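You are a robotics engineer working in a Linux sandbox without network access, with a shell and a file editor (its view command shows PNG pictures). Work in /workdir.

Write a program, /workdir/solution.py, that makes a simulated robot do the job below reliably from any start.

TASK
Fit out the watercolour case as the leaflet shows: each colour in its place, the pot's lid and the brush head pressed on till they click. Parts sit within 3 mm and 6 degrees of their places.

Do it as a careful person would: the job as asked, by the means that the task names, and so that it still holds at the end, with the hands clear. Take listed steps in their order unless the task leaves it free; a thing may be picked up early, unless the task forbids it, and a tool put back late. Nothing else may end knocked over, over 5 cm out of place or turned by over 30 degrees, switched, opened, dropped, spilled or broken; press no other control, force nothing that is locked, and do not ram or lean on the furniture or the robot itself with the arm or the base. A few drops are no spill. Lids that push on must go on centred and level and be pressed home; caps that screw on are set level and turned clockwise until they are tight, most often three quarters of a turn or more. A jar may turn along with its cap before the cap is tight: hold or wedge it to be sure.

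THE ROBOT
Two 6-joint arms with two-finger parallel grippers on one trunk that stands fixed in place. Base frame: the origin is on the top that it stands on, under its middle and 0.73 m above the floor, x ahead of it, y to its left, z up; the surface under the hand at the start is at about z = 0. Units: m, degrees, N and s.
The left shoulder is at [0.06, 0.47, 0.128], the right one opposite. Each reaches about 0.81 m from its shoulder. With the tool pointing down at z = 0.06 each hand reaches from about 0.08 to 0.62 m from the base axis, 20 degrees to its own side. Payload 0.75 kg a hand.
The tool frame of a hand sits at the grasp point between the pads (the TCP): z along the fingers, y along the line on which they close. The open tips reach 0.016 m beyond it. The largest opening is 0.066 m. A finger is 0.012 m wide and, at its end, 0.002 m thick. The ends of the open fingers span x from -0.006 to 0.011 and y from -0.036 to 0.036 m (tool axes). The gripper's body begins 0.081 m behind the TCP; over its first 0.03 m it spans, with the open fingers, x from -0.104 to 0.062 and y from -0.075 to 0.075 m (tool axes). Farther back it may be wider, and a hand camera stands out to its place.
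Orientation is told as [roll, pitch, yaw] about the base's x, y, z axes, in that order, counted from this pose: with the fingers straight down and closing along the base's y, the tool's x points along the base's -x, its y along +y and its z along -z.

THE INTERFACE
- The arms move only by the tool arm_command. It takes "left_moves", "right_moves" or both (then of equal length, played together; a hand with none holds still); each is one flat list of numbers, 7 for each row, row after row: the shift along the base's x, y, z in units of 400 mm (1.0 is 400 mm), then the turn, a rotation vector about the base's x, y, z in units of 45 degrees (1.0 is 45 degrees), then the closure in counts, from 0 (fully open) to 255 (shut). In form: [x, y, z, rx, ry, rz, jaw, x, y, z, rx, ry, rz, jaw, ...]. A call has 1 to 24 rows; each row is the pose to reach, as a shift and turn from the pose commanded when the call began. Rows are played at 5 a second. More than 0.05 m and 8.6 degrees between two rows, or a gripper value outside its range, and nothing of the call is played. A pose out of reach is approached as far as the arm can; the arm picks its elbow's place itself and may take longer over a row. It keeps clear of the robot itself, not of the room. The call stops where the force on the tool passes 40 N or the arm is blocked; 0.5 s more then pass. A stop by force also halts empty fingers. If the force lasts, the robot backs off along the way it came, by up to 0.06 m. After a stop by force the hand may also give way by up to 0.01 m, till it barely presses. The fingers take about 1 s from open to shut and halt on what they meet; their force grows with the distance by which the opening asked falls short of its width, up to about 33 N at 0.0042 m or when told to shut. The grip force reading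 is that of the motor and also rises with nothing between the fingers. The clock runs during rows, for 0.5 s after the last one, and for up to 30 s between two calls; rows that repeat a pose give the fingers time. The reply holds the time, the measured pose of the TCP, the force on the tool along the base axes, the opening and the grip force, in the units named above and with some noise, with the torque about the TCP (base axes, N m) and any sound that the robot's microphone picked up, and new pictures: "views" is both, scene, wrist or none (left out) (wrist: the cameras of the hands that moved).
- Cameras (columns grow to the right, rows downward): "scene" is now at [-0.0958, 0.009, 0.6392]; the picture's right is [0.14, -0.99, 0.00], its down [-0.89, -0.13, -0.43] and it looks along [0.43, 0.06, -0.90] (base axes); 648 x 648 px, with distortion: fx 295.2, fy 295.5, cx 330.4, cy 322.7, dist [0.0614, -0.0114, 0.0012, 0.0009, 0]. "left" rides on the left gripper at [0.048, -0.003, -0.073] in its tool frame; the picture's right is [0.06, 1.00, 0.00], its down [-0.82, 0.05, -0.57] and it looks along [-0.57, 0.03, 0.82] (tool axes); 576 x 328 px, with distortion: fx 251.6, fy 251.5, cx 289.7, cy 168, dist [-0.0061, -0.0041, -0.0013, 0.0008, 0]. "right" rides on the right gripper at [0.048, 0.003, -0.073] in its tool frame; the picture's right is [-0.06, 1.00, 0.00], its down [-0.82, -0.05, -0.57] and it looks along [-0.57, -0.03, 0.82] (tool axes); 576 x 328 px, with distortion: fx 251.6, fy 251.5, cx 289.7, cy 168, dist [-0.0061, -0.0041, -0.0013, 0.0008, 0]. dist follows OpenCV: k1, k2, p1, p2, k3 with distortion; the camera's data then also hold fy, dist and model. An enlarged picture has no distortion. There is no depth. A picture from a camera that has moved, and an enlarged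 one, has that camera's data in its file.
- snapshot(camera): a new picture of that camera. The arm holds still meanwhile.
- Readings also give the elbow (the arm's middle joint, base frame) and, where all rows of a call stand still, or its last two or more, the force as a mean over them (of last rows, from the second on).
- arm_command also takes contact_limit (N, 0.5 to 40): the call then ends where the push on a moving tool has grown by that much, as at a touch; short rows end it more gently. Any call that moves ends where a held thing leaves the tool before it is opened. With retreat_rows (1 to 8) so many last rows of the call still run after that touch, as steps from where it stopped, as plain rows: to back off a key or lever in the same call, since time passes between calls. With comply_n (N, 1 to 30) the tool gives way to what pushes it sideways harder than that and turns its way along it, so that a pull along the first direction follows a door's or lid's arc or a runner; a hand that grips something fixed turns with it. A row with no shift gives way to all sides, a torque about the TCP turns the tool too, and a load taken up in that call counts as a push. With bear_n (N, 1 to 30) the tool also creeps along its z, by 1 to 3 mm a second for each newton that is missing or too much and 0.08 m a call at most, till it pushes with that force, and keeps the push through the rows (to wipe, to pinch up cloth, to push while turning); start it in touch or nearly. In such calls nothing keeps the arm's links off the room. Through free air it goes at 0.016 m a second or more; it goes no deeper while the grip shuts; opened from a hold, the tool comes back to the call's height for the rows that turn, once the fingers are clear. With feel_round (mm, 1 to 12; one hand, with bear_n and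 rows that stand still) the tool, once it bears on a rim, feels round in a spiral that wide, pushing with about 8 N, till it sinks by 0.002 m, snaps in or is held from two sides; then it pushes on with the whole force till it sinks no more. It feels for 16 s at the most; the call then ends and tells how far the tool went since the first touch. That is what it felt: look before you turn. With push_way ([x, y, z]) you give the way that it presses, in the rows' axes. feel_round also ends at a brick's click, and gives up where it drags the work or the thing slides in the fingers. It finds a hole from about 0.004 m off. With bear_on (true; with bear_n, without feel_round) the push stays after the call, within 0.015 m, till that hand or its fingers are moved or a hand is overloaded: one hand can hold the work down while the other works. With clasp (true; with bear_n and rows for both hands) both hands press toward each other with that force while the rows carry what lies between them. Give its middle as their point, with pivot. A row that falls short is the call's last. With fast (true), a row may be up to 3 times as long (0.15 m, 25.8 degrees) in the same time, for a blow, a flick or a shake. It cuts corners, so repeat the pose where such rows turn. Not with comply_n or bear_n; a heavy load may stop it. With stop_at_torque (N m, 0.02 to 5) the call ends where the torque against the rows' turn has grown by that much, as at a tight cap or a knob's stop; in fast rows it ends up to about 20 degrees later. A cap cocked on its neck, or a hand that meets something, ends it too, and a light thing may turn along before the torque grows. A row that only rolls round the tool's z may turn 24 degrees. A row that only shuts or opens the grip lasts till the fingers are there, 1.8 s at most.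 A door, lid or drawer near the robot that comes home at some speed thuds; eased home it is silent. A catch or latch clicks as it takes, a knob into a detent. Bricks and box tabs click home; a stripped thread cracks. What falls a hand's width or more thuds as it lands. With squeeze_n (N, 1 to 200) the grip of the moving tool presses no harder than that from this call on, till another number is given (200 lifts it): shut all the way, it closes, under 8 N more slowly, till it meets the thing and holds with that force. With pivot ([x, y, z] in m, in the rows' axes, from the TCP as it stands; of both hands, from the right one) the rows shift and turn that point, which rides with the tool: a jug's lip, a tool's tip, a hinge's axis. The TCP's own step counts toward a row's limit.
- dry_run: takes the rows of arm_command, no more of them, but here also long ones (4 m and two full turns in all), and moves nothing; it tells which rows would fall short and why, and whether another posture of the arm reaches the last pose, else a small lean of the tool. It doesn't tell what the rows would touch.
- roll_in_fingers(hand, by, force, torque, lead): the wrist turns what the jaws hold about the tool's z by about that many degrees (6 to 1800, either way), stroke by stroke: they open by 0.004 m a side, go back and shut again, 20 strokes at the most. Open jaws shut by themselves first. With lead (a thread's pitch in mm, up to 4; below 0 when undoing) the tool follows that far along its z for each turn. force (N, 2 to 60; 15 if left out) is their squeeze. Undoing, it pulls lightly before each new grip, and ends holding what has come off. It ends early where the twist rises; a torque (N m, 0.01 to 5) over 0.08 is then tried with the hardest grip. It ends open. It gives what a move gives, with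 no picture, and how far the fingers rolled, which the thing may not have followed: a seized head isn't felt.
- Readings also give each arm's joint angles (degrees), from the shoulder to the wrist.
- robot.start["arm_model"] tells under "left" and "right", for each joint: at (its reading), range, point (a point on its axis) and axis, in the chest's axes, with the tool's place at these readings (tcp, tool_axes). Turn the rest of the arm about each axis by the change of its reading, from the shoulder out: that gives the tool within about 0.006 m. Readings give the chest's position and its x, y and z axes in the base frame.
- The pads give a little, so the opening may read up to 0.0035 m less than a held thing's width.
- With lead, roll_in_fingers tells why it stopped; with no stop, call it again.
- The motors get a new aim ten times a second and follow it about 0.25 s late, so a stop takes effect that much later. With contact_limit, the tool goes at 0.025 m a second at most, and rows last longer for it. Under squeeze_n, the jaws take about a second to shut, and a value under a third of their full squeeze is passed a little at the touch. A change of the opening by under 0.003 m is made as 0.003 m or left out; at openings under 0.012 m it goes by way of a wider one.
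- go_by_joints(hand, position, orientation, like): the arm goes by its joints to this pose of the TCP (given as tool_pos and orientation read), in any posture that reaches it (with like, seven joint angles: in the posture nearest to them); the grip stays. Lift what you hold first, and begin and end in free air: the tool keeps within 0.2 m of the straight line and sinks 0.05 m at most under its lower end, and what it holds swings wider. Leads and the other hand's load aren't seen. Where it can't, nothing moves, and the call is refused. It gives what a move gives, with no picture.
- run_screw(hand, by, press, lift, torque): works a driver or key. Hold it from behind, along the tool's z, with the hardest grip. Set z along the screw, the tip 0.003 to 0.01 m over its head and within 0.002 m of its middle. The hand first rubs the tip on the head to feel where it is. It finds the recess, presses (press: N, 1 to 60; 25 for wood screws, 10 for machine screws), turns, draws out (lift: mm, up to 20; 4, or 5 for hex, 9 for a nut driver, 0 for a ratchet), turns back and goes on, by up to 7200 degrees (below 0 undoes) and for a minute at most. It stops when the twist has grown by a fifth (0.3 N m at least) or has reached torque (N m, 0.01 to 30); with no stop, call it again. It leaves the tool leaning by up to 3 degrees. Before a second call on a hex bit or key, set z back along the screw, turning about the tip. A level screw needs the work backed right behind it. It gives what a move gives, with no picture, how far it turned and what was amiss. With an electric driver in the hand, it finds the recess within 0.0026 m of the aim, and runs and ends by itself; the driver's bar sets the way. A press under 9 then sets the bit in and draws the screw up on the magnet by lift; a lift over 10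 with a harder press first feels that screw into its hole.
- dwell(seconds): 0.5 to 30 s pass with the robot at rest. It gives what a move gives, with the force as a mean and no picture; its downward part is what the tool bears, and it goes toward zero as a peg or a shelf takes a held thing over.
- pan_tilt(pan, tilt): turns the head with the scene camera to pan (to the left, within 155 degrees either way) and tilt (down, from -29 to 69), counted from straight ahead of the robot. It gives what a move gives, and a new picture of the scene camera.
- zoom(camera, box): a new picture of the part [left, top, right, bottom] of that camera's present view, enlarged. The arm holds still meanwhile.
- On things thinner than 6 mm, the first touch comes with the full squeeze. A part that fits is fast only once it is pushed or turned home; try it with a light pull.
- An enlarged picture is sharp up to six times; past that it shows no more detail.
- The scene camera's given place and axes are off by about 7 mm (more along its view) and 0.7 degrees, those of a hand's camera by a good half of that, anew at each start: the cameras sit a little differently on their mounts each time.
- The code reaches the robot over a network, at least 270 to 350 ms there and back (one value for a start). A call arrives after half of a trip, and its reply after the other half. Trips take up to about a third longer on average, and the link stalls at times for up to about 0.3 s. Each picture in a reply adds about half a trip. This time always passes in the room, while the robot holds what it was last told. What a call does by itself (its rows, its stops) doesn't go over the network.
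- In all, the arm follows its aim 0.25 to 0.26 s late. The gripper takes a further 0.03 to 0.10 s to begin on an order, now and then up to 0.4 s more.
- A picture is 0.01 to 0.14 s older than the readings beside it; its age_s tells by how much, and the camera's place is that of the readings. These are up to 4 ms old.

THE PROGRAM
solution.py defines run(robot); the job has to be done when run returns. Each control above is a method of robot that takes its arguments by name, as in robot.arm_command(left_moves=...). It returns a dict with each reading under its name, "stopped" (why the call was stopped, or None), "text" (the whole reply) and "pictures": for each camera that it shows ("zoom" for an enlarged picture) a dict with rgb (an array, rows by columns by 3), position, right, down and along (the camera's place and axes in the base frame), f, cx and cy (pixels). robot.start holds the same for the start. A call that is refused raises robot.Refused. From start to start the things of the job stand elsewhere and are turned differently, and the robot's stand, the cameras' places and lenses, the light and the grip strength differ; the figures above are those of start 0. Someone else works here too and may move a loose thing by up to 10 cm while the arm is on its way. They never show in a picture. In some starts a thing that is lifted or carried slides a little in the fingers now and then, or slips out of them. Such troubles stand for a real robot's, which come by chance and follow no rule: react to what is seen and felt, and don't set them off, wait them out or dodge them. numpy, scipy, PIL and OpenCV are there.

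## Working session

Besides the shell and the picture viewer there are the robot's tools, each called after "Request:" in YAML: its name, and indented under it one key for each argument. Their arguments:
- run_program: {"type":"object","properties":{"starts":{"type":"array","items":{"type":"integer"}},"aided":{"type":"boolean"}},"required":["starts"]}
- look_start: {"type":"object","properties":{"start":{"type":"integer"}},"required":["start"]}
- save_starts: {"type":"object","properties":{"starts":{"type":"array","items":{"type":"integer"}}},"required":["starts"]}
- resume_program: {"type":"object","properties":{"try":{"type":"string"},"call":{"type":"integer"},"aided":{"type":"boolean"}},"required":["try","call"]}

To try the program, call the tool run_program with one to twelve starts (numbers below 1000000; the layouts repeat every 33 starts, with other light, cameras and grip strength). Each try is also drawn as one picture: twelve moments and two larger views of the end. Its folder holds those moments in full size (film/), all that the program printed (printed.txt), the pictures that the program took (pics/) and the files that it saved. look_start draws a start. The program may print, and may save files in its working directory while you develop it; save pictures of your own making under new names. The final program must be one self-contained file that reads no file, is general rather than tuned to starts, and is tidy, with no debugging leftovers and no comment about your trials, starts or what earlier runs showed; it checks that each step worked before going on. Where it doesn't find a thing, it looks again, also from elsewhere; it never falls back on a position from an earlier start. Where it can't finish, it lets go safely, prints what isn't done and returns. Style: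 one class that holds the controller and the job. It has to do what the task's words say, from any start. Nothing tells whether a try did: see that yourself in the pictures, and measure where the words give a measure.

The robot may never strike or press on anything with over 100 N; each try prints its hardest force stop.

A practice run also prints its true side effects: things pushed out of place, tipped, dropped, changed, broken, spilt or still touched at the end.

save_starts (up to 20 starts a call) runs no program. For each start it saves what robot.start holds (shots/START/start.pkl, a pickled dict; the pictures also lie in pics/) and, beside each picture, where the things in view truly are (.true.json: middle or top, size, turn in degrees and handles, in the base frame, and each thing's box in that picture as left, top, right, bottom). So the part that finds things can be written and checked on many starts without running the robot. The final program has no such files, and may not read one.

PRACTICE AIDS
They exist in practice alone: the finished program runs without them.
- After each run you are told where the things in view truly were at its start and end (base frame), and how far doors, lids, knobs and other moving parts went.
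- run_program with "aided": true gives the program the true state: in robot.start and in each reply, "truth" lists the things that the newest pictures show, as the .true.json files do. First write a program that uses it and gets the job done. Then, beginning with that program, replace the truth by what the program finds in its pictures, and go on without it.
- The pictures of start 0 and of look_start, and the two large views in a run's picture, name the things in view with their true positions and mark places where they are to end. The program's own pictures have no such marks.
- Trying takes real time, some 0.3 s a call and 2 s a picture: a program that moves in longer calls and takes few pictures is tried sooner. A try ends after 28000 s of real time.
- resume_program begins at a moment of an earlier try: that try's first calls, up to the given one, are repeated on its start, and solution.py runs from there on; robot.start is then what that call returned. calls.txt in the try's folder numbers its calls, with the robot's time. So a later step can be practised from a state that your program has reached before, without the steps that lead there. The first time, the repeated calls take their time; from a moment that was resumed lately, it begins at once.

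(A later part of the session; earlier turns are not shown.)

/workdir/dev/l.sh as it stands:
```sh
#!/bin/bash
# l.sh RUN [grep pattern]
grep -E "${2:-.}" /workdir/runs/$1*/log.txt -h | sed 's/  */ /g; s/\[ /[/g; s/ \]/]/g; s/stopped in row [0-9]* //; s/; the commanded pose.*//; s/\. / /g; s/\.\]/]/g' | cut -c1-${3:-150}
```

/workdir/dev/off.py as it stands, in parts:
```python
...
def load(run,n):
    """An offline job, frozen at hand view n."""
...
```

```bash
cd /workdir; cat src/i_handle.py src/j_run.py src/z_run.py; cat dev/off.py; ls runs | tail -12; ls dev
```

```text
    # ------------------------------------------------------------ handling

    def look_at(self, arm, *boxes):
        """A hand view of some (model, pose, margin) boxes."""
        corners = [carry(pose, grid((-1, 1), (-1, 1), (-1, 1)) * (model.half + [margin, margin, 0]))
                   for model, pose, margin in boxes]
        return self.balance(self.hand_view(arm, np.vstack(corners)), arm.name)

    def refind(self, arm, thing):
        """Measures a loose thing with the hand camera, near where it was last seen."""
        model, others = thing.shape, [other for other in self.things if other is not thing]
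        view = self.look_at(arm, (model, thing.pose, 22))
        poses = [thing.pose]
        if model is CARRIER:
            poses += [thing.pose @ shift(way * CELL_PITCH * X) for way in (1, -1)]
        seen = best_of(self.examine(view, model, pose, others, 10) for pose in poses)
        if seen.score < model.sure + 0.1 or not lies_flat(seen.pose):
            spots = sorted(self.candidates(view, model, thing.pose[:3, 3], 20), key=lambda spot: -spot.merit)
            poses = [levelled(seen.pose)] + [pose for spot in spots[:3] for pose in spot.poses]
            seen = best_of([seen] + [self.examine(view, model, pose, others) for pose in poses])
        thing.score = seen.score
        if seen.score < model.sure - 0.12:
            raise RuntimeError("the %s is not where it was" % model.name)
        thing.pose, thing.paints = nearest_twin(model, seen.pose, thing.pose), seen.paints

    def approach(self, thing, plan):
        """Brings the hand before a thing and looks at it; tells whether the plan still holds."""
        arm, before = plan.arm, thing.pose
        tool, obstacles = thing.pose @ plan.grasp, self.obstacles(thing)
        opening = next((opening for opening in np.minimum(plan.width + np.array([18, 13]), FULL_OPENING)
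                        if clearance(tool[None], gripper_points(opening), obstacles) > 2), plan.width + 8)
        self.make_room(arm)
        self.grip(arm, opening)
        back = (60 if thing.shape is CARRIER else 32) + self.standing_out(thing.shape, plan.grasp)
        self.travel(arm, tool @ shift(-back * Z))
        self.refind(arm, thing)
        change = gap(thing.pose, before)
        return np.linalg.norm(change[:3]) < 6 and np.linalg.norm(change[3:]) < 6 * DEG

    def standing_out(self, model, grasp):
        """How far a gripped thing reaches up between the fingers."""
        points = carry(inverse(grasp), model.hull)
        return -points[np.abs(points[:, 0]) < 14, 2].min()

    def take(self, thing, plan):
        """Grips a thing and lifts it."""
        arm, tool = plan.arm, thing.pose @ plan.grasp
        self.reach(arm, tool @ shift(-(5 + self.standing_out(thing.shape, plan.grasp)) * Z), 1.3)
        self.reach(arm, tool, 1.0, 6, 4)
        self.move(arm, arm.q)
        self.grip(arm, 0, squeeze_n=thing.shape.squeeze)
        off = gap(inverse(self.tool(arm)) @ thing.pose, inverse(plan.grasp))
        arm.held, arm.width, arm.grasp = thing, plan.width, inverse(nudged(inverse(plan.grasp), off * [1, 0, 1, 0, 1, 0]))
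        if not plan.width - 5 < arm.opening < plan.width + 2.5:
            raise RuntimeError("the fingers closed to %.0f mm on the %s" % (arm.opening, thing.shape.name))
        self.reach(arm, shift(30 * Z) @ self.tool(arm), 5, 10)

    def measure_grasp(self, arm):
        """Finds how the held thing sits between the fingers."""
        thing = arm.held
        view = self.look_at(arm, (thing.shape, self.tool(arm) @ inverse(arm.grasp), 12))
        tool = self.tool(arm)
        before = thing.pose = tool @ inverse(arm.grasp)
        turns = np.outer(np.arange(-15, 16, 3), tool[:3, 1])
        starts = [*matches(view, thing, 8, turns, (-6, -3, 0, 3, 6), count=2),
                  *shift(spin(tool, grid((-1.5, 0, 1.5), [0], (-1.5, 0, 1.5)))) @ before]
        fit_best(view, thing, starts, [(thing, leeway((1.5, 0.5, 1), (0.7, 3, 0.7), tool))])
        if thing.match < 0.3:
            raise RuntimeError("the %s is not seen in the hand" % thing.shape.name)
        thing.pose = nearest_twin(thing.shape, thing.pose, before)
        arm.grasp = inverse(thing.pose) @ tool

    def register(self, arm, place):
        """Corrects the arm's calibration, for the moment, on what the hand camera shows around a place."""
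        base = place.base.thing
        view = self.look_at(arm, (place.shape, self.seat(place), 45))
        if arm.held:
            arm.held.pose = self.tool(arm) @ inverse(arm.grasp)
        priors = [(self.case, None)]
        if base is not self.case:
            base.pose = nearest_twin(base.shape, self.seat(place.base), base.pose)
            priors.append((base, leeway((0.8, 0.8, 0.3), (0.2, 0.2, 0.5) if base.shape is CARRIER else 1)))
        latest, starts = view.pose, [view.pose]
        for thing, _ in priors:
            found = matches(view, thing, 9, grid([0], [0], (-1, 0, 1)), (-4, -2, 0, 2, 4), self.things, 3)
            starts += [*(thing.pose @ inverse(found) @ latest)]
        view.pose = inverse(arm.drift) @ latest
        fit_best(view, view, starts, priors, self.things, leeway((3, 3, 1.2), (0.25, 0.25, 0.7)))
        arm.drift = view.pose @ inverse(latest) @ arm.drift

    def seat(self, place):
        return place.base.thing.pose @ place.seat

    def lower(self, arm, goal, height):
        """Lowers the held thing, as far as it goes, to a height above a pose; returns its height."""
        self.move(arm, self.joints(arm, shift(height * Z) @ goal @ arm.grasp), 2.5, free=False)
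        return self.height(arm, goal)

    def height(self, arm, goal):
        return (self.tool(arm) @ inverse(arm.grasp) - goal)[2, 3]

    def bear(self, arm, force, rows=5, **options):
        """Presses straight down with a force; tells whether something clicked."""
        reply = self.play(arm, np.array([arm.aim] * rows), bear_n=force, push_way=[0, 0, -1], **options)
        return "click" in reply["text"]

    def let_go(self, arm):
        thing, width = arm.held, max(arm.opening, arm.width)
        self.move(arm, arm.q, free=False)
        thing.pose, arm.held = self.tool(arm) @ inverse(arm.grasp), None
        self.grip(arm, width + 8)
        back = self.standing_out(thing.shape, arm.grasp)
        self.reach(arm, self.tool(arm) @ shift(-(back + 6) * Z), 3, 8, 2)
        self.reach(arm, self.tool(arm) @ shift(-30 * Z), 5, 20, 2)

    def put_down(self, arm, goal):
        """Sets the held thing down on a free spot."""
        self.travel(arm, shift(18 * Z) @ goal @ arm.grasp)
        self.measure_grasp(arm)
        self.reach(arm, shift(6 * Z) @ goal @ arm.grasp, 1.5)
        for height in (-3, -6, -9):
            if self.lower(arm, goal, height) > height + 2:
                break
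        thing = arm.held
        self.let_go(arm)
        thing.pose = shift((goal - thing.pose)[2, 3] * Z) @ thing.pose

    def aim_at(self, arm, place, goal):
        """Looks at the held thing and at its place; returns the pose that it is to have there."""
        self.measure_grasp(arm)
        self.register(arm, place)
        return nearest_twin(place.shape, self.seat(place), goal)

    def plunge(self, arm, goal, place):
        """Lines the held thing up over the rim of its seat and dips it in by the shoulder."""
        if self.height(arm, goal) < place.depth + 1.5:
            self.move(arm, self.swung(arm, arm.q, place.depth + 4 - self.height(arm, goal)), 2.5, free=False)
        rim = self.joints(arm, shift(place.depth * Z) @ goal @ arm.grasp)
        self.reach(arm, self.tool(arm, self.swung(arm, rim, 3)), 0.2 + 0.35 * place.play, tries=12, upright=0.25)
        self.move(arm, self.swung(arm, arm.q, place.depth - 5 - self.height(arm, goal)), 2.5, free=False)

    def has_entered(self, arm, goal, place):
        return self.height(arm, goal) < place.depth - 2.2

    def put_in(self, arm, goal, place):
        """Puts the held thing into its place, by what the hand camera shows of both."""
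        self.travel(arm, shift((place.depth + 20) * Z) @ goal @ arm.grasp)
        goal = self.aim_at(arm, place, goal)
        self.reach(arm, shift((place.depth + 5) * Z) @ goal @ arm.grasp, 1.5)
        for attempt in range(8):
            goal = self.aim_at(arm, place, goal)
            if not self.has_entered(arm, goal, place):
                self.plunge(arm, goal, place)
            if self.has_entered(arm, goal, place):
                break
            if attempt > 1:
                self.bear(arm, 10, feel_round=6)
        for height in np.arange(place.depth - 7, -5, -4):
            if self.height(arm, goal) < 0.8 or self.lower(arm, goal, height) > height + 4:
                break
        if place.press:
            self.bear(arm, place.press, 12)
        self.let_go(arm)

    def check(self, arm, thing, place):
        """Measures a thing that was put in, and tells whether it sits in its place."""
        self.register(arm, place)
        view = self.look_at(arm, (thing.shape, self.seat(place), 15))
        released = thing.pose
        starts = [*matches(view, thing, 5, others=self.things, count=2), released,
                  nearest_twin(thing.shape, self.seat(place), released)]
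        fit_best(view, thing, starts, [(thing, leeway((2, 2, 1), (1.5, 1.5, 3)))], self.things)
        thing.pose = nearest_twin(thing.shape, thing.pose, self.seat(place))
        off = gap(thing.pose, self.seat(place))
        return thing.match > 0.4 and np.linalg.norm(off[:2]) < 2.2 and off[2] < 2 and np.linalg.norm(off[3:]) < 4 * DEG

    # ------------------------------------------------------------ the job

    def choose(self, place):
        """The loose thing that belongs in a place, if it has been found."""
        loose = [thing for thing in self.things if thing.shape is place.shape
                 and all(thing is not other.thing for other in self.places)]
        if place.shape is not PAN or not loose:
            return min(loose, key=lambda thing: np.linalg.norm((thing.pose - self.seat(place))[:3, 3]), default=None)
        vacant = [other.name for other in self.places if other.shape is PAN and not other.thing]
        columns = [list(PAINTS).index(name) for name in vacant]
        pairs = linear_sum_assignment(np.array([thing.paints[columns] for thing in loose]), True)
        return {vacant[column]: loose[row] for row, column in zip(*pairs)}.get(place.name)

    def advance(self, place):
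        """Makes one transfer of the part that belongs in a place."""
        thing = self.choose(place)
        plan = thing and self.plan(thing, self.seat(place))
        if not plan:
            raise RuntimeError("the %s is not found within reach" % place.name)
        if not self.approach(thing, plan) or self.choose(place) is not thing:
            return
        self.take(thing, plan)
        if not plan.final:
            return self.put_down(plan.arm, plan.goal)
        self.put_in(plan.arm, plan.goal, place)
        if self.check(plan.arm, thing, place):
            place.thing = thing
            thing.pose = levelled(thing.pose)
            thing.pose[2, 3] = self.seat(place)[2, 3]

    def recover(self):
        """Frees the hands after a step went wrong, and looks at everything anew."""
        for arm in self.arms:
            if not arm.parked:
                if arm.held and arm.opening > 5:
                    self.reach(arm, shift(25 * Z) @ self.tool(arm), 5, 8, 2)
                    arm.held.pose = self.tool(arm) @ inverse(arm.grasp)
                    self.put_down(arm, self.plan_rest(arm))
                arm.held = None
                self.grip(arm, min(arm.opening + 9, FULL_OPENING))
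                self.reach(arm, shift(40 * Z) @ self.tool(arm), 5, 8, 2)
        self.survey()

    def run(self):
        self.prepare()
        for place in self.places:
            for _ in range(6):
                if place.base.thing and not place.thing:
                    try:
                        self.advance(place)
                    except RuntimeError as trouble:
                        self.note(trouble)
                        self.recover()
        self.make_room(None)

    def note(self, trouble):
        print("Trying again:", trouble)

    def prepare(self):
        self.make_room(None)
        self.find_case()
        for arm in self.arms:
            self.calibrate(arm)
            self.park(arm)
        self.survey()

def run(robot):
    Job(robot).run()
import sys,glob,os
os.environ['OMP_NUM_THREADS']=os.environ['OPENBLAS_NUM_THREADS']='1'
sys.path.insert(0,'/workdir');sys.path.insert(0,'/workdir/dev')
from devjob import *
from plot import sheet
def rundir(run):return sorted(glob.glob('/workdir/runs/'+run+'*'))[0]
def load(run,n):
    """An offline job, frozen at hand view n."""
    p=pickle.load(open(f'{rundir(run)}/dbg/{n:03d}.pkl','rb'))
    J=Job.__new__(Job);J.things=[SimpleNamespace(shape=MODELS[m],pose=q) for m,q in p['things']]
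    J.board,J.case=J.things[:2];J.places=leaflet(J.case);J.casts=p['casts'];J.grasps={m.name:grasps(m) for m in PARTS} if 0 else None
    for pl in J.places:
        if 'placed' in p:
            if p['placed'].get(pl.name):pl.thing=J.things[p['placed'][pl.name][0]]
        elif pl.base.thing:
            pl.thing=next((t for t in J.things if t.shape is pl.shape and np.linalg.norm((t.pose-J.seat(pl))[:3,3])<1.5),None)
    v=make_view(dict(rgb=p['rgb'],f=p['f'],cx=p['centre'][0],cy=p['centre'][1]),p['pose'])
    v.free=np.unpackbits(p['free'])[:v.free.size].reshape(v.free.shape).copy()
    J.p=p;J.view=v;J.look_at=lambda *a,**k:J.balance(v,p['camera']);J.tool=lambda arm,q=None:arm.drift@inverse(p.get('drift',np.eye(4)))@p['tool']
    J.arm=SimpleNamespace(name=p['camera'],opening=p['opening'],grasp=p['grasp'],drift=p.get('drift',np.eye(4)),held=None)
    if p['held']:
        c=[t for t in J.things if t.shape.name==p['held'] and all(t is not pl.thing for pl in J.places)]
        J.arm.held=min(c,key=lambda t:np.linalg.norm((t.pose-p['tool'])[:3,3]))
    return J
def nearest(J,name=None):
    T=J.p['tool'];c=[t for t in J.things[2:] if name in(None,t.shape.name)]
    return min(c,key=lambda t:np.linalg.norm((inverse(T)@t.pose)[:3,3]*[1,1,.1]))
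def numbers(run,kind):return sorted(int(os.path.basename(f)[:-len(kind)-5]) for f in glob.glob(f'{rundir(run)}/dbg/*_{kind}.png'))
019_start2
019_start3
020_start1
021_start1
022_start1
023_start1
024_start1
024_start3
024_start5
025_start1
025_start3
025_start4
__pycache__
an1.py
an2.py
an3.py
an4.py
armfit.py
armfit2.py
ba.py
body.py
cal0.pkl
cal0.py
cal1.pkl
cal1.py
casefit.py
col1.py
col2.py
data.py
det1.py
det2.py
det3.py
det4.py
det5.py
devjob.py
ed.py
exp1.py
fing2.py
fing3.py
fingfit.py
geo.py
kin.py
l.sh
o1.py
off.py
partfit.py
partfit2.py
plan1.py
plot.py
reg.py
s.py
scene0.pkl
scenefit.py
shp.py
vis.py
wb.py
wb2.py
```

View /workdir/start0/pics/000_scene.png

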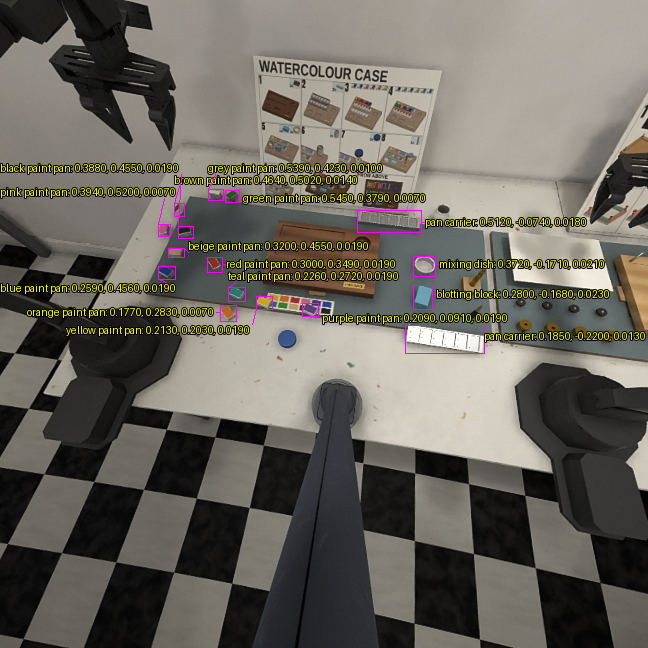

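```bash
cd /workdir; ls runs/025_start3 runs/025_start3/film | head -40; dev/l.sh 025_start3 . 170 | head -70; cat dev/an4.py; cat start0/pics/000_scene.true.json 2>/dev/null | head -c 1500
```

```text
runs/025_start3:
calls.txt
dbg
film
film.png
log.pkl
log.txt
pics
printed.txt
solution.py

runs/025_start3/film:
00_0s.png
01_22s.png
02_47s.png
03_72s.png
04_100s.png
05_147s.png
06_183s.png
07_248s.png
08_307s.png
09_381s.png
10_481s.png
11_591s.png
16 112s survey [('stand', 0.51), ('handle', 0.56), ('pan', 0.66)] missing []
16 112s == plan block right final 4.95 lean [8 23] [181 -287 18] [301 43 38]
17 143s refind 0.71 [-0.72 0.61 -1.91 3 0.11 1.28]
17 153s took 44.10 50.00
17 153s TROUBLE the fingers closed to 44 mm on the block
18 159s grasp 0.64 [-0.98 0.07 1.21 0.37 0.34 -0.32]
18 164s lower -3.00 [-0.19 0.71 7.13 0.12] -> [0.09 1.08 -1.47 0.22 0.07 0.14] f [-1 2 5]
18 166s lower -6.00 [0.09 1.08 -1.47 0.14] -> [0.52 1.01 -2.38 0.24 -0.22 -0.04] f [0 1 12]
18 181s survey [('stand', 0.51), ('handle', 0.56), ('pan', 0.65)] missing []
18 181s == plan block right final 2.75 lean [7 7] [154 -255 11] [301 43 38]
19 218s refind 0.40 [3.88 1.51 -1.8 0.12 -0.18 -0.12]
19 231s took 26.60 32.00
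20 235s grasp 0.48 [-2.18 0.07 0.06 -0.02 -0.13 0.05]
21 235s reg 0.53 0.53 [-0.49 1.42 0.09 0.13 -0.01 -0.04]
22 241s grasp 0.43 [-0.06 -0.1 0.3 -0.02 -0.84 -0.04]
23 241s reg 0.47 0.47 [-0.45 1.35 -0.19 0.19 -0.09 -0.06]
23 252s plunge True 6 h 2.3 [0.1 -0.5 0.2 0.4 -0.1] -> [0.1 -0.8 2] f [-4 -6 1]
23 253s lower 0.00 [0.21 -0.77 2.04 -0.05] -> [1.94 -0.46 2.07 -0.21 -0 -0.2] f [4 5 -1]
23 255s lower -4.00 [1.94 -0.46 2.07 -0.2] -> [1.99 0.87 0.79 0.18 -0.22 -0.11] f [6 11 1]
24 261s reg 0.48 0.48 [-0.53 1.56 -0.07 0.16 -0.13 -0.02]
25 261s CHECK block True 0.81 [0.73 0.12 1.3 0.38 0.08 -0.02]
25 261s == plan pot right final 1.04 lean [7 8] [342 -212 35] [412 -61 45]
26 267s refind 0.81 [2.64 0.1 -0.35 -0.48 -0.63 0]
26 281s took 40.70 42.00
27 286s grasp 0.73 [-1.54 -0.05 0.29 -0.15 0.58 0.02]
28 286s reg 0.46 0.46 [1.5 1.12 0.38 -0.02 -0.04 -0.09]
29 288s grasp 0.71 [0.1 0.04 -0.32 -0.11 -0.13 0.01]
30 288s reg 0.47 0.47 [1.45 1.43 0.16 -0 -0.11 -0.06]
30 309s plunge False 13 h 3.6 [-0.8 -0.8 -0.1 0.8 1.6] -> [-0.2 0.1 10.3] f [1 0 5]
31 309s grasp 0.72 [-0.26 -0.02 0.09 0.03 -0.48 -0]
32 309s reg 0.40 0.40 [1.29 1.31 0.14 0.05 -0.15 -0.14]
32 314s plunge False 2 h 3.3 [-0.2 -0.1 0.3 0.2 1.6] -> [-0.2 0.5 10.1] f [2 2 7]
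33 314s grasp 0.73 [0.08 0.02 0 -0.02 0.07 0]
34 314s reg 0.39 0.39 [0.96 1.27 0.05 0.08 -0.23 -0.31]
34 325s plunge False 6 h 3.6 [-0.2 -0.3 0.2 0.2 0.4] -> [1.8 1.7 13.9] f [-6 -6 5]
34 343s BEAR 10 {'feel_round': 6} 18s [-3.68 -1.95 10.59 1.84 -0.65 -0.43] f [2 -0 10] [[-0.0055, -0.0036, -0.0034]] None
35 343s grasp 0.76 [-0.9 -0.09 -1.11 0.24 -3.16 -0.02]
36 343s reg 0.40 0.40 [1.39 0.95 0.42 0.1 -0.22 -0.05]
36 365s plunge False 14 h 1.4 [-1.1 0.8 -0.2 -0.5 -1] -> [-1 0.9 12.6] f [-6 -7 13]
36 374s STOPPED (right hand): it sank and bears again, or is held from two sides
36 374s BEAR 10 {'feel_round': 6} 9s [-5.26 -3.85 5.86 -0.92 -1.51 -0.86] f [-1 -2 11] [[-0.0045, -0.0049, -0.0071]] (right hand): it sank and bears again, or is held fro
37 374s grasp 0.75 [-1.51 0.03 -1.76 -0.36 -15.9 -0.03]
38 374s reg 0.38 0.38 [1.66 0.99 0.29 0.1 -0.22 0.06]
38 380s lower 4.50 [-3.82 -3.28 7.58 -0.45] -> [-0.23 0.33 9.34 1 -0.9 -0.08] f [-10 -11 4]
39 389s reg 0.55 0.55 [2.06 1.76 0.76 0.07 -0.25 -0.02]
40 389s CHECK pot True 0.77 [0.65 -0.42 1.97 -0.38 0.62 -0]
40 389s == plan lid right final 2.34 lean [8 8] [211 -184 18] [413 -61 65]
41 398s refind 0.28 [0 0 0 0 0 0]
41 398s TROUBLE the lid is not where it was
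41 410s survey [('block', 0.4), ('stand', 0.49), ('handle', 0.56), ('pan', 0.66)] missing []
41 410s == plan lid right final 2.37 lean [8 8] [210 -184 18] [413 -61 65]
42 441s refind 0.30 [0 0 0 0 0 0]
42 441s TROUBLE the lid is not where it was
42 453s survey [('block', 0.4), ('stand', 0.5), ('handle', 0.56), ('pan', 0.66)] missing []
42 453s == plan lid right final 2.36 lean [7 8] [210 -184 18] [413 -61 65]
43 481s refind 0.48 [-0.81 2.85 -1.16 -0.03 0.32 -0.04]
43 495s took 39.50 41.00
44 499s grasp 0.73 [-0.43 0.01 0.45 -0.06 1.08 0.01]
45 499s reg 0.44 0.46 [1.37 0.89 0.43 0.08 -0.05 -0.18] base [-0.16 0.14 0]
46 504s grasp 0.68 [-0.22 -0.02 0.25 -0.07 0.04 0.01]
47 504s reg 0.42 0.62 [1.23 1.05 0.29 0.02 -0.12 -0.12] base [-0.17 -0.32 0]
47 524s plunge False 13 h 2.9 [1 1 -0.4 0.9 -0.6] -> [1.6 1.4 10.7] f [-2 -2 6]
48 524s grasp 0.69 [-0 -0.03 0.2 -0.08 0.89 0.01]
49 524s reg 0.42 0.62 [1.11 0.97 0.29 0.02 -0.16 -0.15] base [-0.03 -0.03 -0]
49 547s plunge False 14 h 4.3 [1.2 0.8 -1.1 1.4 1.5] -> [1.6 1.4 10.4] f [-3 -3 6]
50 547s grasp 0.71 [-0.02 0 0.02 -0.09 0.24 0.02]
51 547s reg 0.42 0.49 [1.07 1.08 0.24 0.01 -0.17 -0.13] base [-0.42 -0.13 0]
51 568s plunge True 14 h 0.3 [-0.6 0.5 -1.7 2.4 1.4] -> [0.4 1 5.9] f [-1 -2 2]
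51 570s lower 2.00 [0.64 1.22 5.87 1.41] -> [0.63 0.01 3.63 0.24 -0.2 -0.07] f [8 9 -0]
51 572s lower -2.00 [0.63 0.01 3.63 -0.07] -> [1 1.3 2.95 0.5 -0.49 0.23] f [2 2 8]
from off import *
L=pickle.load(open(rundir(sys.argv[1])+'/log.pkl','rb'));t0,t1=map(float,sys.argv[2:4])
D=[d for d in L['pics'] if t0<d['t']<t1];print(D[0]['q']/DEG)
np.set_printoptions(formatter={'float':lambda x:'%5.2f'%x})
for d in D:
    want=(d['aim']-d['q0']-lead(d['q0'],0)-d['bias'])/DEG
    print('%.0f'%d['t'],'aim',want,'dq',(d['q']-d['q0'])/DEG,'b',d['bias']/DEG)
```

```bash
cd /workdir/dev; python3 an4.py 025_start3 499 548; cat an1.py; cat exp1.py
```

```text
[48.79 34.13 62.88  0.46 75.79  6.73]
499 aim [-17.49 30.81 -57.60  7.81 16.85 -103.49] dq [-17.61 30.57 -56.36  8.17 15.86 -103.73] b [-0.36  0.54  0.12  0.29 -0.75 -0.41]
502 aim [ 1.03  0.79  2.82 -1.16 -2.46  1.21] dq [ 0.43 -0.04  2.58 -0.57 -2.79  0.57] b [-0.21  0.59 -0.17  0.11 -0.40 -0.18]
504 aim [ 0.00  0.00  0.00  0.49  0.34 -1.71] dq [ 0.00 -0.01  0.14  0.39  0.05 -1.30] b [-0.08  0.62 -0.25 -0.08 -0.22 -0.06]
506 aim [ 0.00 -0.00  0.00  0.00  0.00  1.51] dq [ 0.02 -0.04  0.07  0.10 -0.14  1.00] b [-0.08  0.62 -0.30 -0.09 -0.15 -0.09]
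508 aim [ 0.00  0.00 -0.00  0.00  0.24 -4.32] dq [-0.01  0.04 -0.10  0.03  0.11 -4.19] b [-0.09  0.64 -0.33 -0.13 -0.09 -0.02]
509 aim [ 0.00 -0.00  0.00  0.00  0.23 -0.00] dq [ 0.01  0.02 -0.06 -0.19  0.25 -0.03] b [-0.08  0.62 -0.29 -0.14 -0.08  0.06]
510 aim [ 0.00  0.00  0.00  0.00 -0.00  5.53] dq [-0.03 -0.05  0.06  0.17 -0.20  4.98] b [-0.09  0.61 -0.26 -0.07 -0.13  0.07]
512 aim [ 0.00  0.89  0.00  0.00  0.00 -3.08] dq [ 0.05  0.03  0.03 -0.00 -0.12 -2.43] b [-0.07  0.63 -0.29 -0.13 -0.05  0.16]
513 aim [-0.00  0.00  0.00 -0.30  0.27  2.08] dq [-0.03  0.05  0.08 -0.38  0.19  1.67] b [-0.09  0.67 -0.30 -0.13 -0.01  0.03]
515 aim [ 0.00 -0.00  0.00  0.38 -0.23 -0.00] dq [-0.01  0.08 -0.18  0.10  0.09 -0.04] b [-0.08  0.65 -0.34 -0.06 -0.02  0.06]
516 aim [ 0.00  0.00 -0.00  0.31 -0.00  0.00] dq [-0.01 -0.05  0.04  0.44  0.25 -0.03] b [-0.08  0.62 -0.26  0.01 -0.10  0.08]
518 aim [-0.00 -0.00  0.00 -0.32 -0.42 -0.00] dq [-0.01 -0.06  0.09 -0.06 -0.52 -0.01] b [-0.07  0.64 -0.28 -0.09 -0.20  0.09]
519 aim [-0.00  0.00  0.00  0.00  0.22 -4.18] dq [-0.01  0.00 -0.02  0.10 -0.02 -4.01] b [-0.07  0.66 -0.31 -0.15 -0.12  0.10]
520 aim [ 0.00 -0.00 -0.00 -0.31  0.27  4.11] dq [ 0.01 -0.01  0.03 -0.27  0.04  3.76] b [-0.06  0.66 -0.31 -0.19 -0.07  0.16]
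522 aim [ 0.00  0.00 -0.00  0.00 -0.00  1.24] dq [-0.03  0.06  0.05  0.04 -0.34  1.05] b [-0.07  0.67 -0.32 -0.16 -0.02  0.16]
524 aim [ 0.00  1.59  0.00  0.00 -0.00 -0.00] dq [ 0.03  0.06  0.14 -0.12 -0.28  0.07] b [-0.06  0.64 -0.34 -0.18  0.11  0.11]
527 aim [ 0.00 -1.02 -0.00  0.00 -0.00 -0.00] dq [ 0.05 -0.30 -0.21 -0.02  0.13  0.10] b [-0.06  0.64 -0.34 -0.18  0.11  0.11]
529 aim [ 0.00  0.96  0.00  0.34  0.66 -1.45] dq [-0.02  0.04  0.06  0.23  0.39 -1.27] b [-0.06  0.64 -0.34 -0.18  0.11  0.11]
530 aim [ 0.00  0.90  0.00  0.00  0.00  1.94] dq [ 0.02  0.12  0.16 -0.15 -0.30  1.95] b [-0.05  0.71 -0.36 -0.18  0.17  0.17]
532 aim [ 0.00  0.00 -0.00  0.26  0.31 -2.18] dq [-0.02  0.08 -0.17  0.30  0.60 -1.88] b [-0.06  0.72 -0.43 -0.12  0.29  0.03]
533 aim [ 0.00  0.00 -0.00  0.00 -0.32 -3.36] dq [ 0.01 -0.05  0.10 -0.06 -0.30 -3.06] b [-0.05  0.69 -0.36 -0.18  0.13  0.05]
534 aim [-0.00 -0.00 -0.00  0.00  0.00  1.57] dq [-0.01 -0.03  0.20 -0.06 -0.28  1.19] b [-0.05  0.71 -0.40 -0.16  0.17  0.06]
536 aim [-0.00 -0.89 -0.00  0.00 -0.00  2.90] dq [ 0.00 -0.10 -0.08 -0.00  0.24  2.49] b [-0.05  0.72 -0.48 -0.13  0.28  0.08]
537 aim [-0.00  0.00 -0.00  0.00 -0.21 -0.46] dq [-0.01 -0.03 -0.00  0.04  0.13 -0.22] b [-0.05  0.71 -0.45 -0.13  0.19  0.11]
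539 aim [ 0.00 -0.00 -0.00  0.00 -0.34 -0.64] dq [-0.02  0.03 -0.04 -0.02 -0.48 -0.32] b [-0.04  0.72 -0.45 -0.15  0.09  0.14]
540 aim [-0.00  0.00  0.00  0.00  0.41  2.62] dq [ 0.04 -0.03  0.02 -0.03  0.46  2.34] b [-0.04  0.71 -0.43 -0.14  0.19  0.15]
542 aim [-0.00  0.00 -0.00  0.00 -0.30 -2.41] dq [-0.04  0.00 -0.05 -0.08  0.09 -1.80] b [-0.05  0.72 -0.44 -0.13  0.13  0.13]
543 aim [ 0.00 -0.00  0.00  0.30 -0.34 -1.18] dq [ 0.02 -0.03  0.02  0.18 -0.10 -0.73] b [-0.03  0.72 -0.42 -0.10  0.01  0.02]
544 aim [ 0.00  0.00  0.00 -0.00 -0.27 -1.31] dq [-0.03  0.03 -0.08 -0.03 -0.43 -0.92] b [-0.04  0.73 -0.43 -0.09 -0.04 -0.03]
547 aim [-0.00  1.74  0.00  0.00  0.00  0.00] dq [-0.01  0.35 -0.06  0.04 -0.09 -0.11] b [-0.03  0.72 -0.40 -0.08  0.07 -0.05]
from off import *
F=sorted(glob.glob('/workdir/runs/'+sys.argv[1]+'*/log.txt'))
ims=[]
for row,(a,b) in enumerate(((1,2),(7,8))):
  for f in F:
    D=np.array([[float(x) for x in l.split()[4:]] for l in open(f) if 'DATA' in l])
    im=np.full((360,360,3),255,np.uint8);P=lambda x,y:(int(180+x*55),int(180-y*55))
    for k in range(-3,4):cv2.line(im,P(k,-3),P(k,3),(200,200,200));cv2.line(im,P(-3,k),P(3,k),(200,200,200))
    for d in D[::16]:cv2.arrowedLine(im,P(0,0),P(*d[3:5]*2.8),(255,150,0));cv2.arrowedLine(im,P(0,0),P(*d[5:7]*2.4),(0,0,0))
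    for d in D:cv2.circle(im,P(d[a],d[b]),4,(0,170,0) if d[0] else (0,0,255),-1)
    ims.append(im)
sheet(ims,len(F))
from devjob import *
class Exp(Dev):
    def put_in(s,arm,goal,place):
        if place.shape is not PAN:return super().put_in(arm,goal,place)
        s.travel(arm,shift((place.depth+20)*Z)@goal@arm.grasp);goal=s.aim_at(arm,place,goal)
        s.reach(arm,shift((place.depth+5)*Z)@goal@arm.grasp,1.5)
        for i in range(16):
            if i%2==0:goal=s.aim_at(arm,place,goal)
            off=np.r_[s.random.uniform(-1.3,1.3,2),0]
            r=s.plunge(arm,shift(off)@goal,place.depth)
            s.log('DATA',arm.name,int(r),*dg(s.cross,goal)[:2],*s.tool(arm)[:2,0],*unit(s.tool(arm)[:2,3]-arm.links.shoulder[:2]),*dg(s.tool(arm)@inverse(arm.grasp),goal)[:3])
            s.move(arm,s.swung(arm,arm.q,place.depth+3.5-s.height(arm,goal)),2.5,free=False)
        goal=s.aim_at(arm,place,goal)
        if not s.plunge(arm,shift(1.7*turn(Z,s.random.uniform(0,7))[:3,0])@goal,place.depth):
            s.goal=goal;s.bear(arm,10,feel_round=3)
            s.play(arm,np.array([arm.aim]*3));s.log('still',dg(s.tool(arm)@inverse(arm.grasp),goal),arm.force)
            if s.height(arm,goal)>2.3:
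                s.move(arm,s.swung(arm,arm.q,4),2.5,free=False);return super().put_in(arm,goal,place)
        s.let_go(arm)
def run(robot):
    J=Exp(robot);J.limit=3
    try:
        J.prepare();J.prepare=lambda:None;J.places=[J.places[i] for i in(0,2,4,7)];J.missing=lambda m:0 if 0 else Job.missing(SimpleNamespace(places=leaflet(J.case),things=J.things),m)
        J.choose=lambda place:(max([t for t in J.things if t.shape is PAN],key=lambda t:t.paints[list(PAINTS).index(place.name)]) if place.shape is PAN else Job.choose(J,place))
        J.run()
    finally:J.dump()
```

```bash
cd /workdir; grep -h SOUND runs/*/log.txt | head; dev/l.sh 025_start3 . 200 | tail -n +71; dev/l.sh 025_start1 'lid|BEAR|CHECK|TROUB' 200; dev/l.sh 025_start4 'lid|BEAR|CHECK|TROUB' 200; tail -5 runs/025_start3/calls.txt | cut -c1-300
```

```text
51 575s BEAR 30 {} 3s [4.16 6.56 -1.21 2.82 -2.43 0.47] f [-4 -4 25] [] None
52 585s reg 0.39 0.41 [0.98 0.4 0.38 -0.01 -0.18 -0.17] base [-0.66 0.38 -0]
53 585s CHECK lid False 0.36 [3.17 3.97 -2 1.8 -2.13 0.1]
53 585s == plan lid right final 2.63 lean [10 8] [414 -57 62] [411 -61 64]
54 590s refind 0.10 [0 0 0 0 0 0]
54 590s TROUBLE the lid is not where it was
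54 590s END real 434 cpu 95 ['lid', 'brush handle', 'brush head']
25 184s CHECK block True 0.82 [1.04 -0.07 1.14 0.17 0.05 0.06]
36 289s CHECK pot False 0.85 [-0.25 -0.96 2.64 -0.25 0.17 0.07]
37 293s TROUBLE the pot is not where it was
74 625s TROUBLE the pot is not found within reach
110 944s TROUBLE the pot is not found within reach
146 1259s TROUBLE the pot is not found within reach
146 1259s END real 861 cpu 323 ['pot', 'lid', 'brush handle', 'brush head']
16 120s survey [('stand', 0.47), ('handle', 0.54), ('lid', 0.65)] missing ['pan']
17 171s TROUBLE the fingers closed to 27 mm on the block
18 210s survey [('stand', 0.47), ('handle', 0.55), ('lid', 0.62)] missing ['pan']
25 286s CHECK block True 0.82 [0.27 0.23 1.11 0.46 -0.1 -0.3]
34 349s CHECK pot False 0.86 [0.12 0.06 2.74 -0.3 0.18 0.09]
35 354s TROUBLE the pot is not where it was
71 697s survey [('block', 0.39), ('stand', 0.55), ('handle', 0.53), ('lid', 0.61), ('pan', 0.61)] missing ['pot']
71 697s TROUBLE the pot is not found within reach
74 778s inspect [185.63 -301.68 15.59] [('lid', 0.71, array([191.32, -303.76, 12.08]), np.float64(0.94))]
113 1171s TROUBLE the pot is not found within reach
113 1171s END real 822 cpu 333 ['pot', 'lid', 'brush handle', 'brush head']
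288 585.4 s zoom
289 586.0 s zoom
290 588.0 s arm_command
291 590.2 s arm_command
292 590.6 s zoom
```

```bash
cd /workdir; python3 - <<'E'
import pickle
s=pickle.load(open('shots/1/start.pkl','rb'))
print(s.keys()); print(s['text'][:1500])
E
python3 -c "
import json;d=json.load(open('/workdir/shots/1/pics/000_scene.true.json'));print(json.dumps(d)[:900])"
```

```text
dict_keys(['stopped', 'text', 't', 'left_tool_pos', 'left_orientation', 'left_contact_force', 'left_moment', 'left_width', 'left_grip_force', 'left_joint angles', 'left_elbow', 'right_tool_pos', 'right_orientation', 'right_contact_force', 'right_moment', 'right_width', 'right_grip_force', 'right_joint angles', 'right_elbow', 'chest position', 'chest axes', 'head pan, tilt', 'pictures', 'arm_model'])
t: 0.0
left_tool_pos: [0.3217, 0.2677, 0.2639]
left_orientation: [0.7, 0.9, -0.2]
left_contact_force: [0.0, -0.3, 0.5]
left_moment: [-0.03, 0.0, 0.0]
left_width: 0.0659
left_grip_force: 0.0
left_joint angles: [37.7, -4.4, 0.0, 88.3, 0.0, 97.3, 37.5]
left_elbow: [0.0891, 0.448, 0.4321]
right_tool_pos: [0.2865, -0.0087, 0.226]
right_orientation: [-1.2, 0.6, 0.6]
right_contact_force: [0.0, -0.2, -0.6]
right_moment: [0.03, -0.01, -0.01]
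right_width: 0.0659
right_grip_force: 0.0
right_joint angles: [63.8, 39.8, 0.0, 29.7, 0.1, 111.9, 63.2]
right_elbow: [0.1652, -0.2568, 0.3199]
chest position: [-0.0, -0.0, 0.1283]
chest axes: [[1.0, -0.0002, 0.0], [0.0002, 1.0, 0.0], [0.0, 0.0, 1.0]]
head pan, tilt: [12.6, 58.7]
{"time_s": 0.0, "things": [{"name": "pan carrier", "centre": [0.471, -0.199, 0.018], "size": [0.166, 0.038, 0.012], "yaw": 82.0, "tilt": 0, "foot_top_z": [0.012, 0.024], "box": [413, 276, 472, 303]}, {"name": "pan carrier", "centre": [0.405, -0.183, 0.018], "size": [0.166, 0.038, 0.012], "yaw": -90.0, "tilt": 0, "foot_top_z": [0.012, 0.024], "box": [407, 294, 466, 317]}, {"name": "yellow paint pan", "centre": [0.34, 0.5, 0.015], "size": [0.02, 0.031, 0.014], "yaw": -145.0, "tilt": 33, "foot_top_z": [-0.001, 0.031], "box": [211, 277, 221, 288]}, {"name": "orange paint pan", "centre": [0.205, 0.328, 0.019], "size": [0.02, 0.031, 0.014], "yaw": 159.0, "tilt": 0, "foot_top_z": [0.012, 0.026], "box": [243, 323, 257, 334]}, {"name": "red paint pan", "centre": [0.539, 0.415, 0.007], "size": [0.02, 0.031, 0.014], "yaw": 172.0, "tilt": 0, "foot_top_z": [0.0, 0.014], "box": [259, 242, 270, 250]}, 
```

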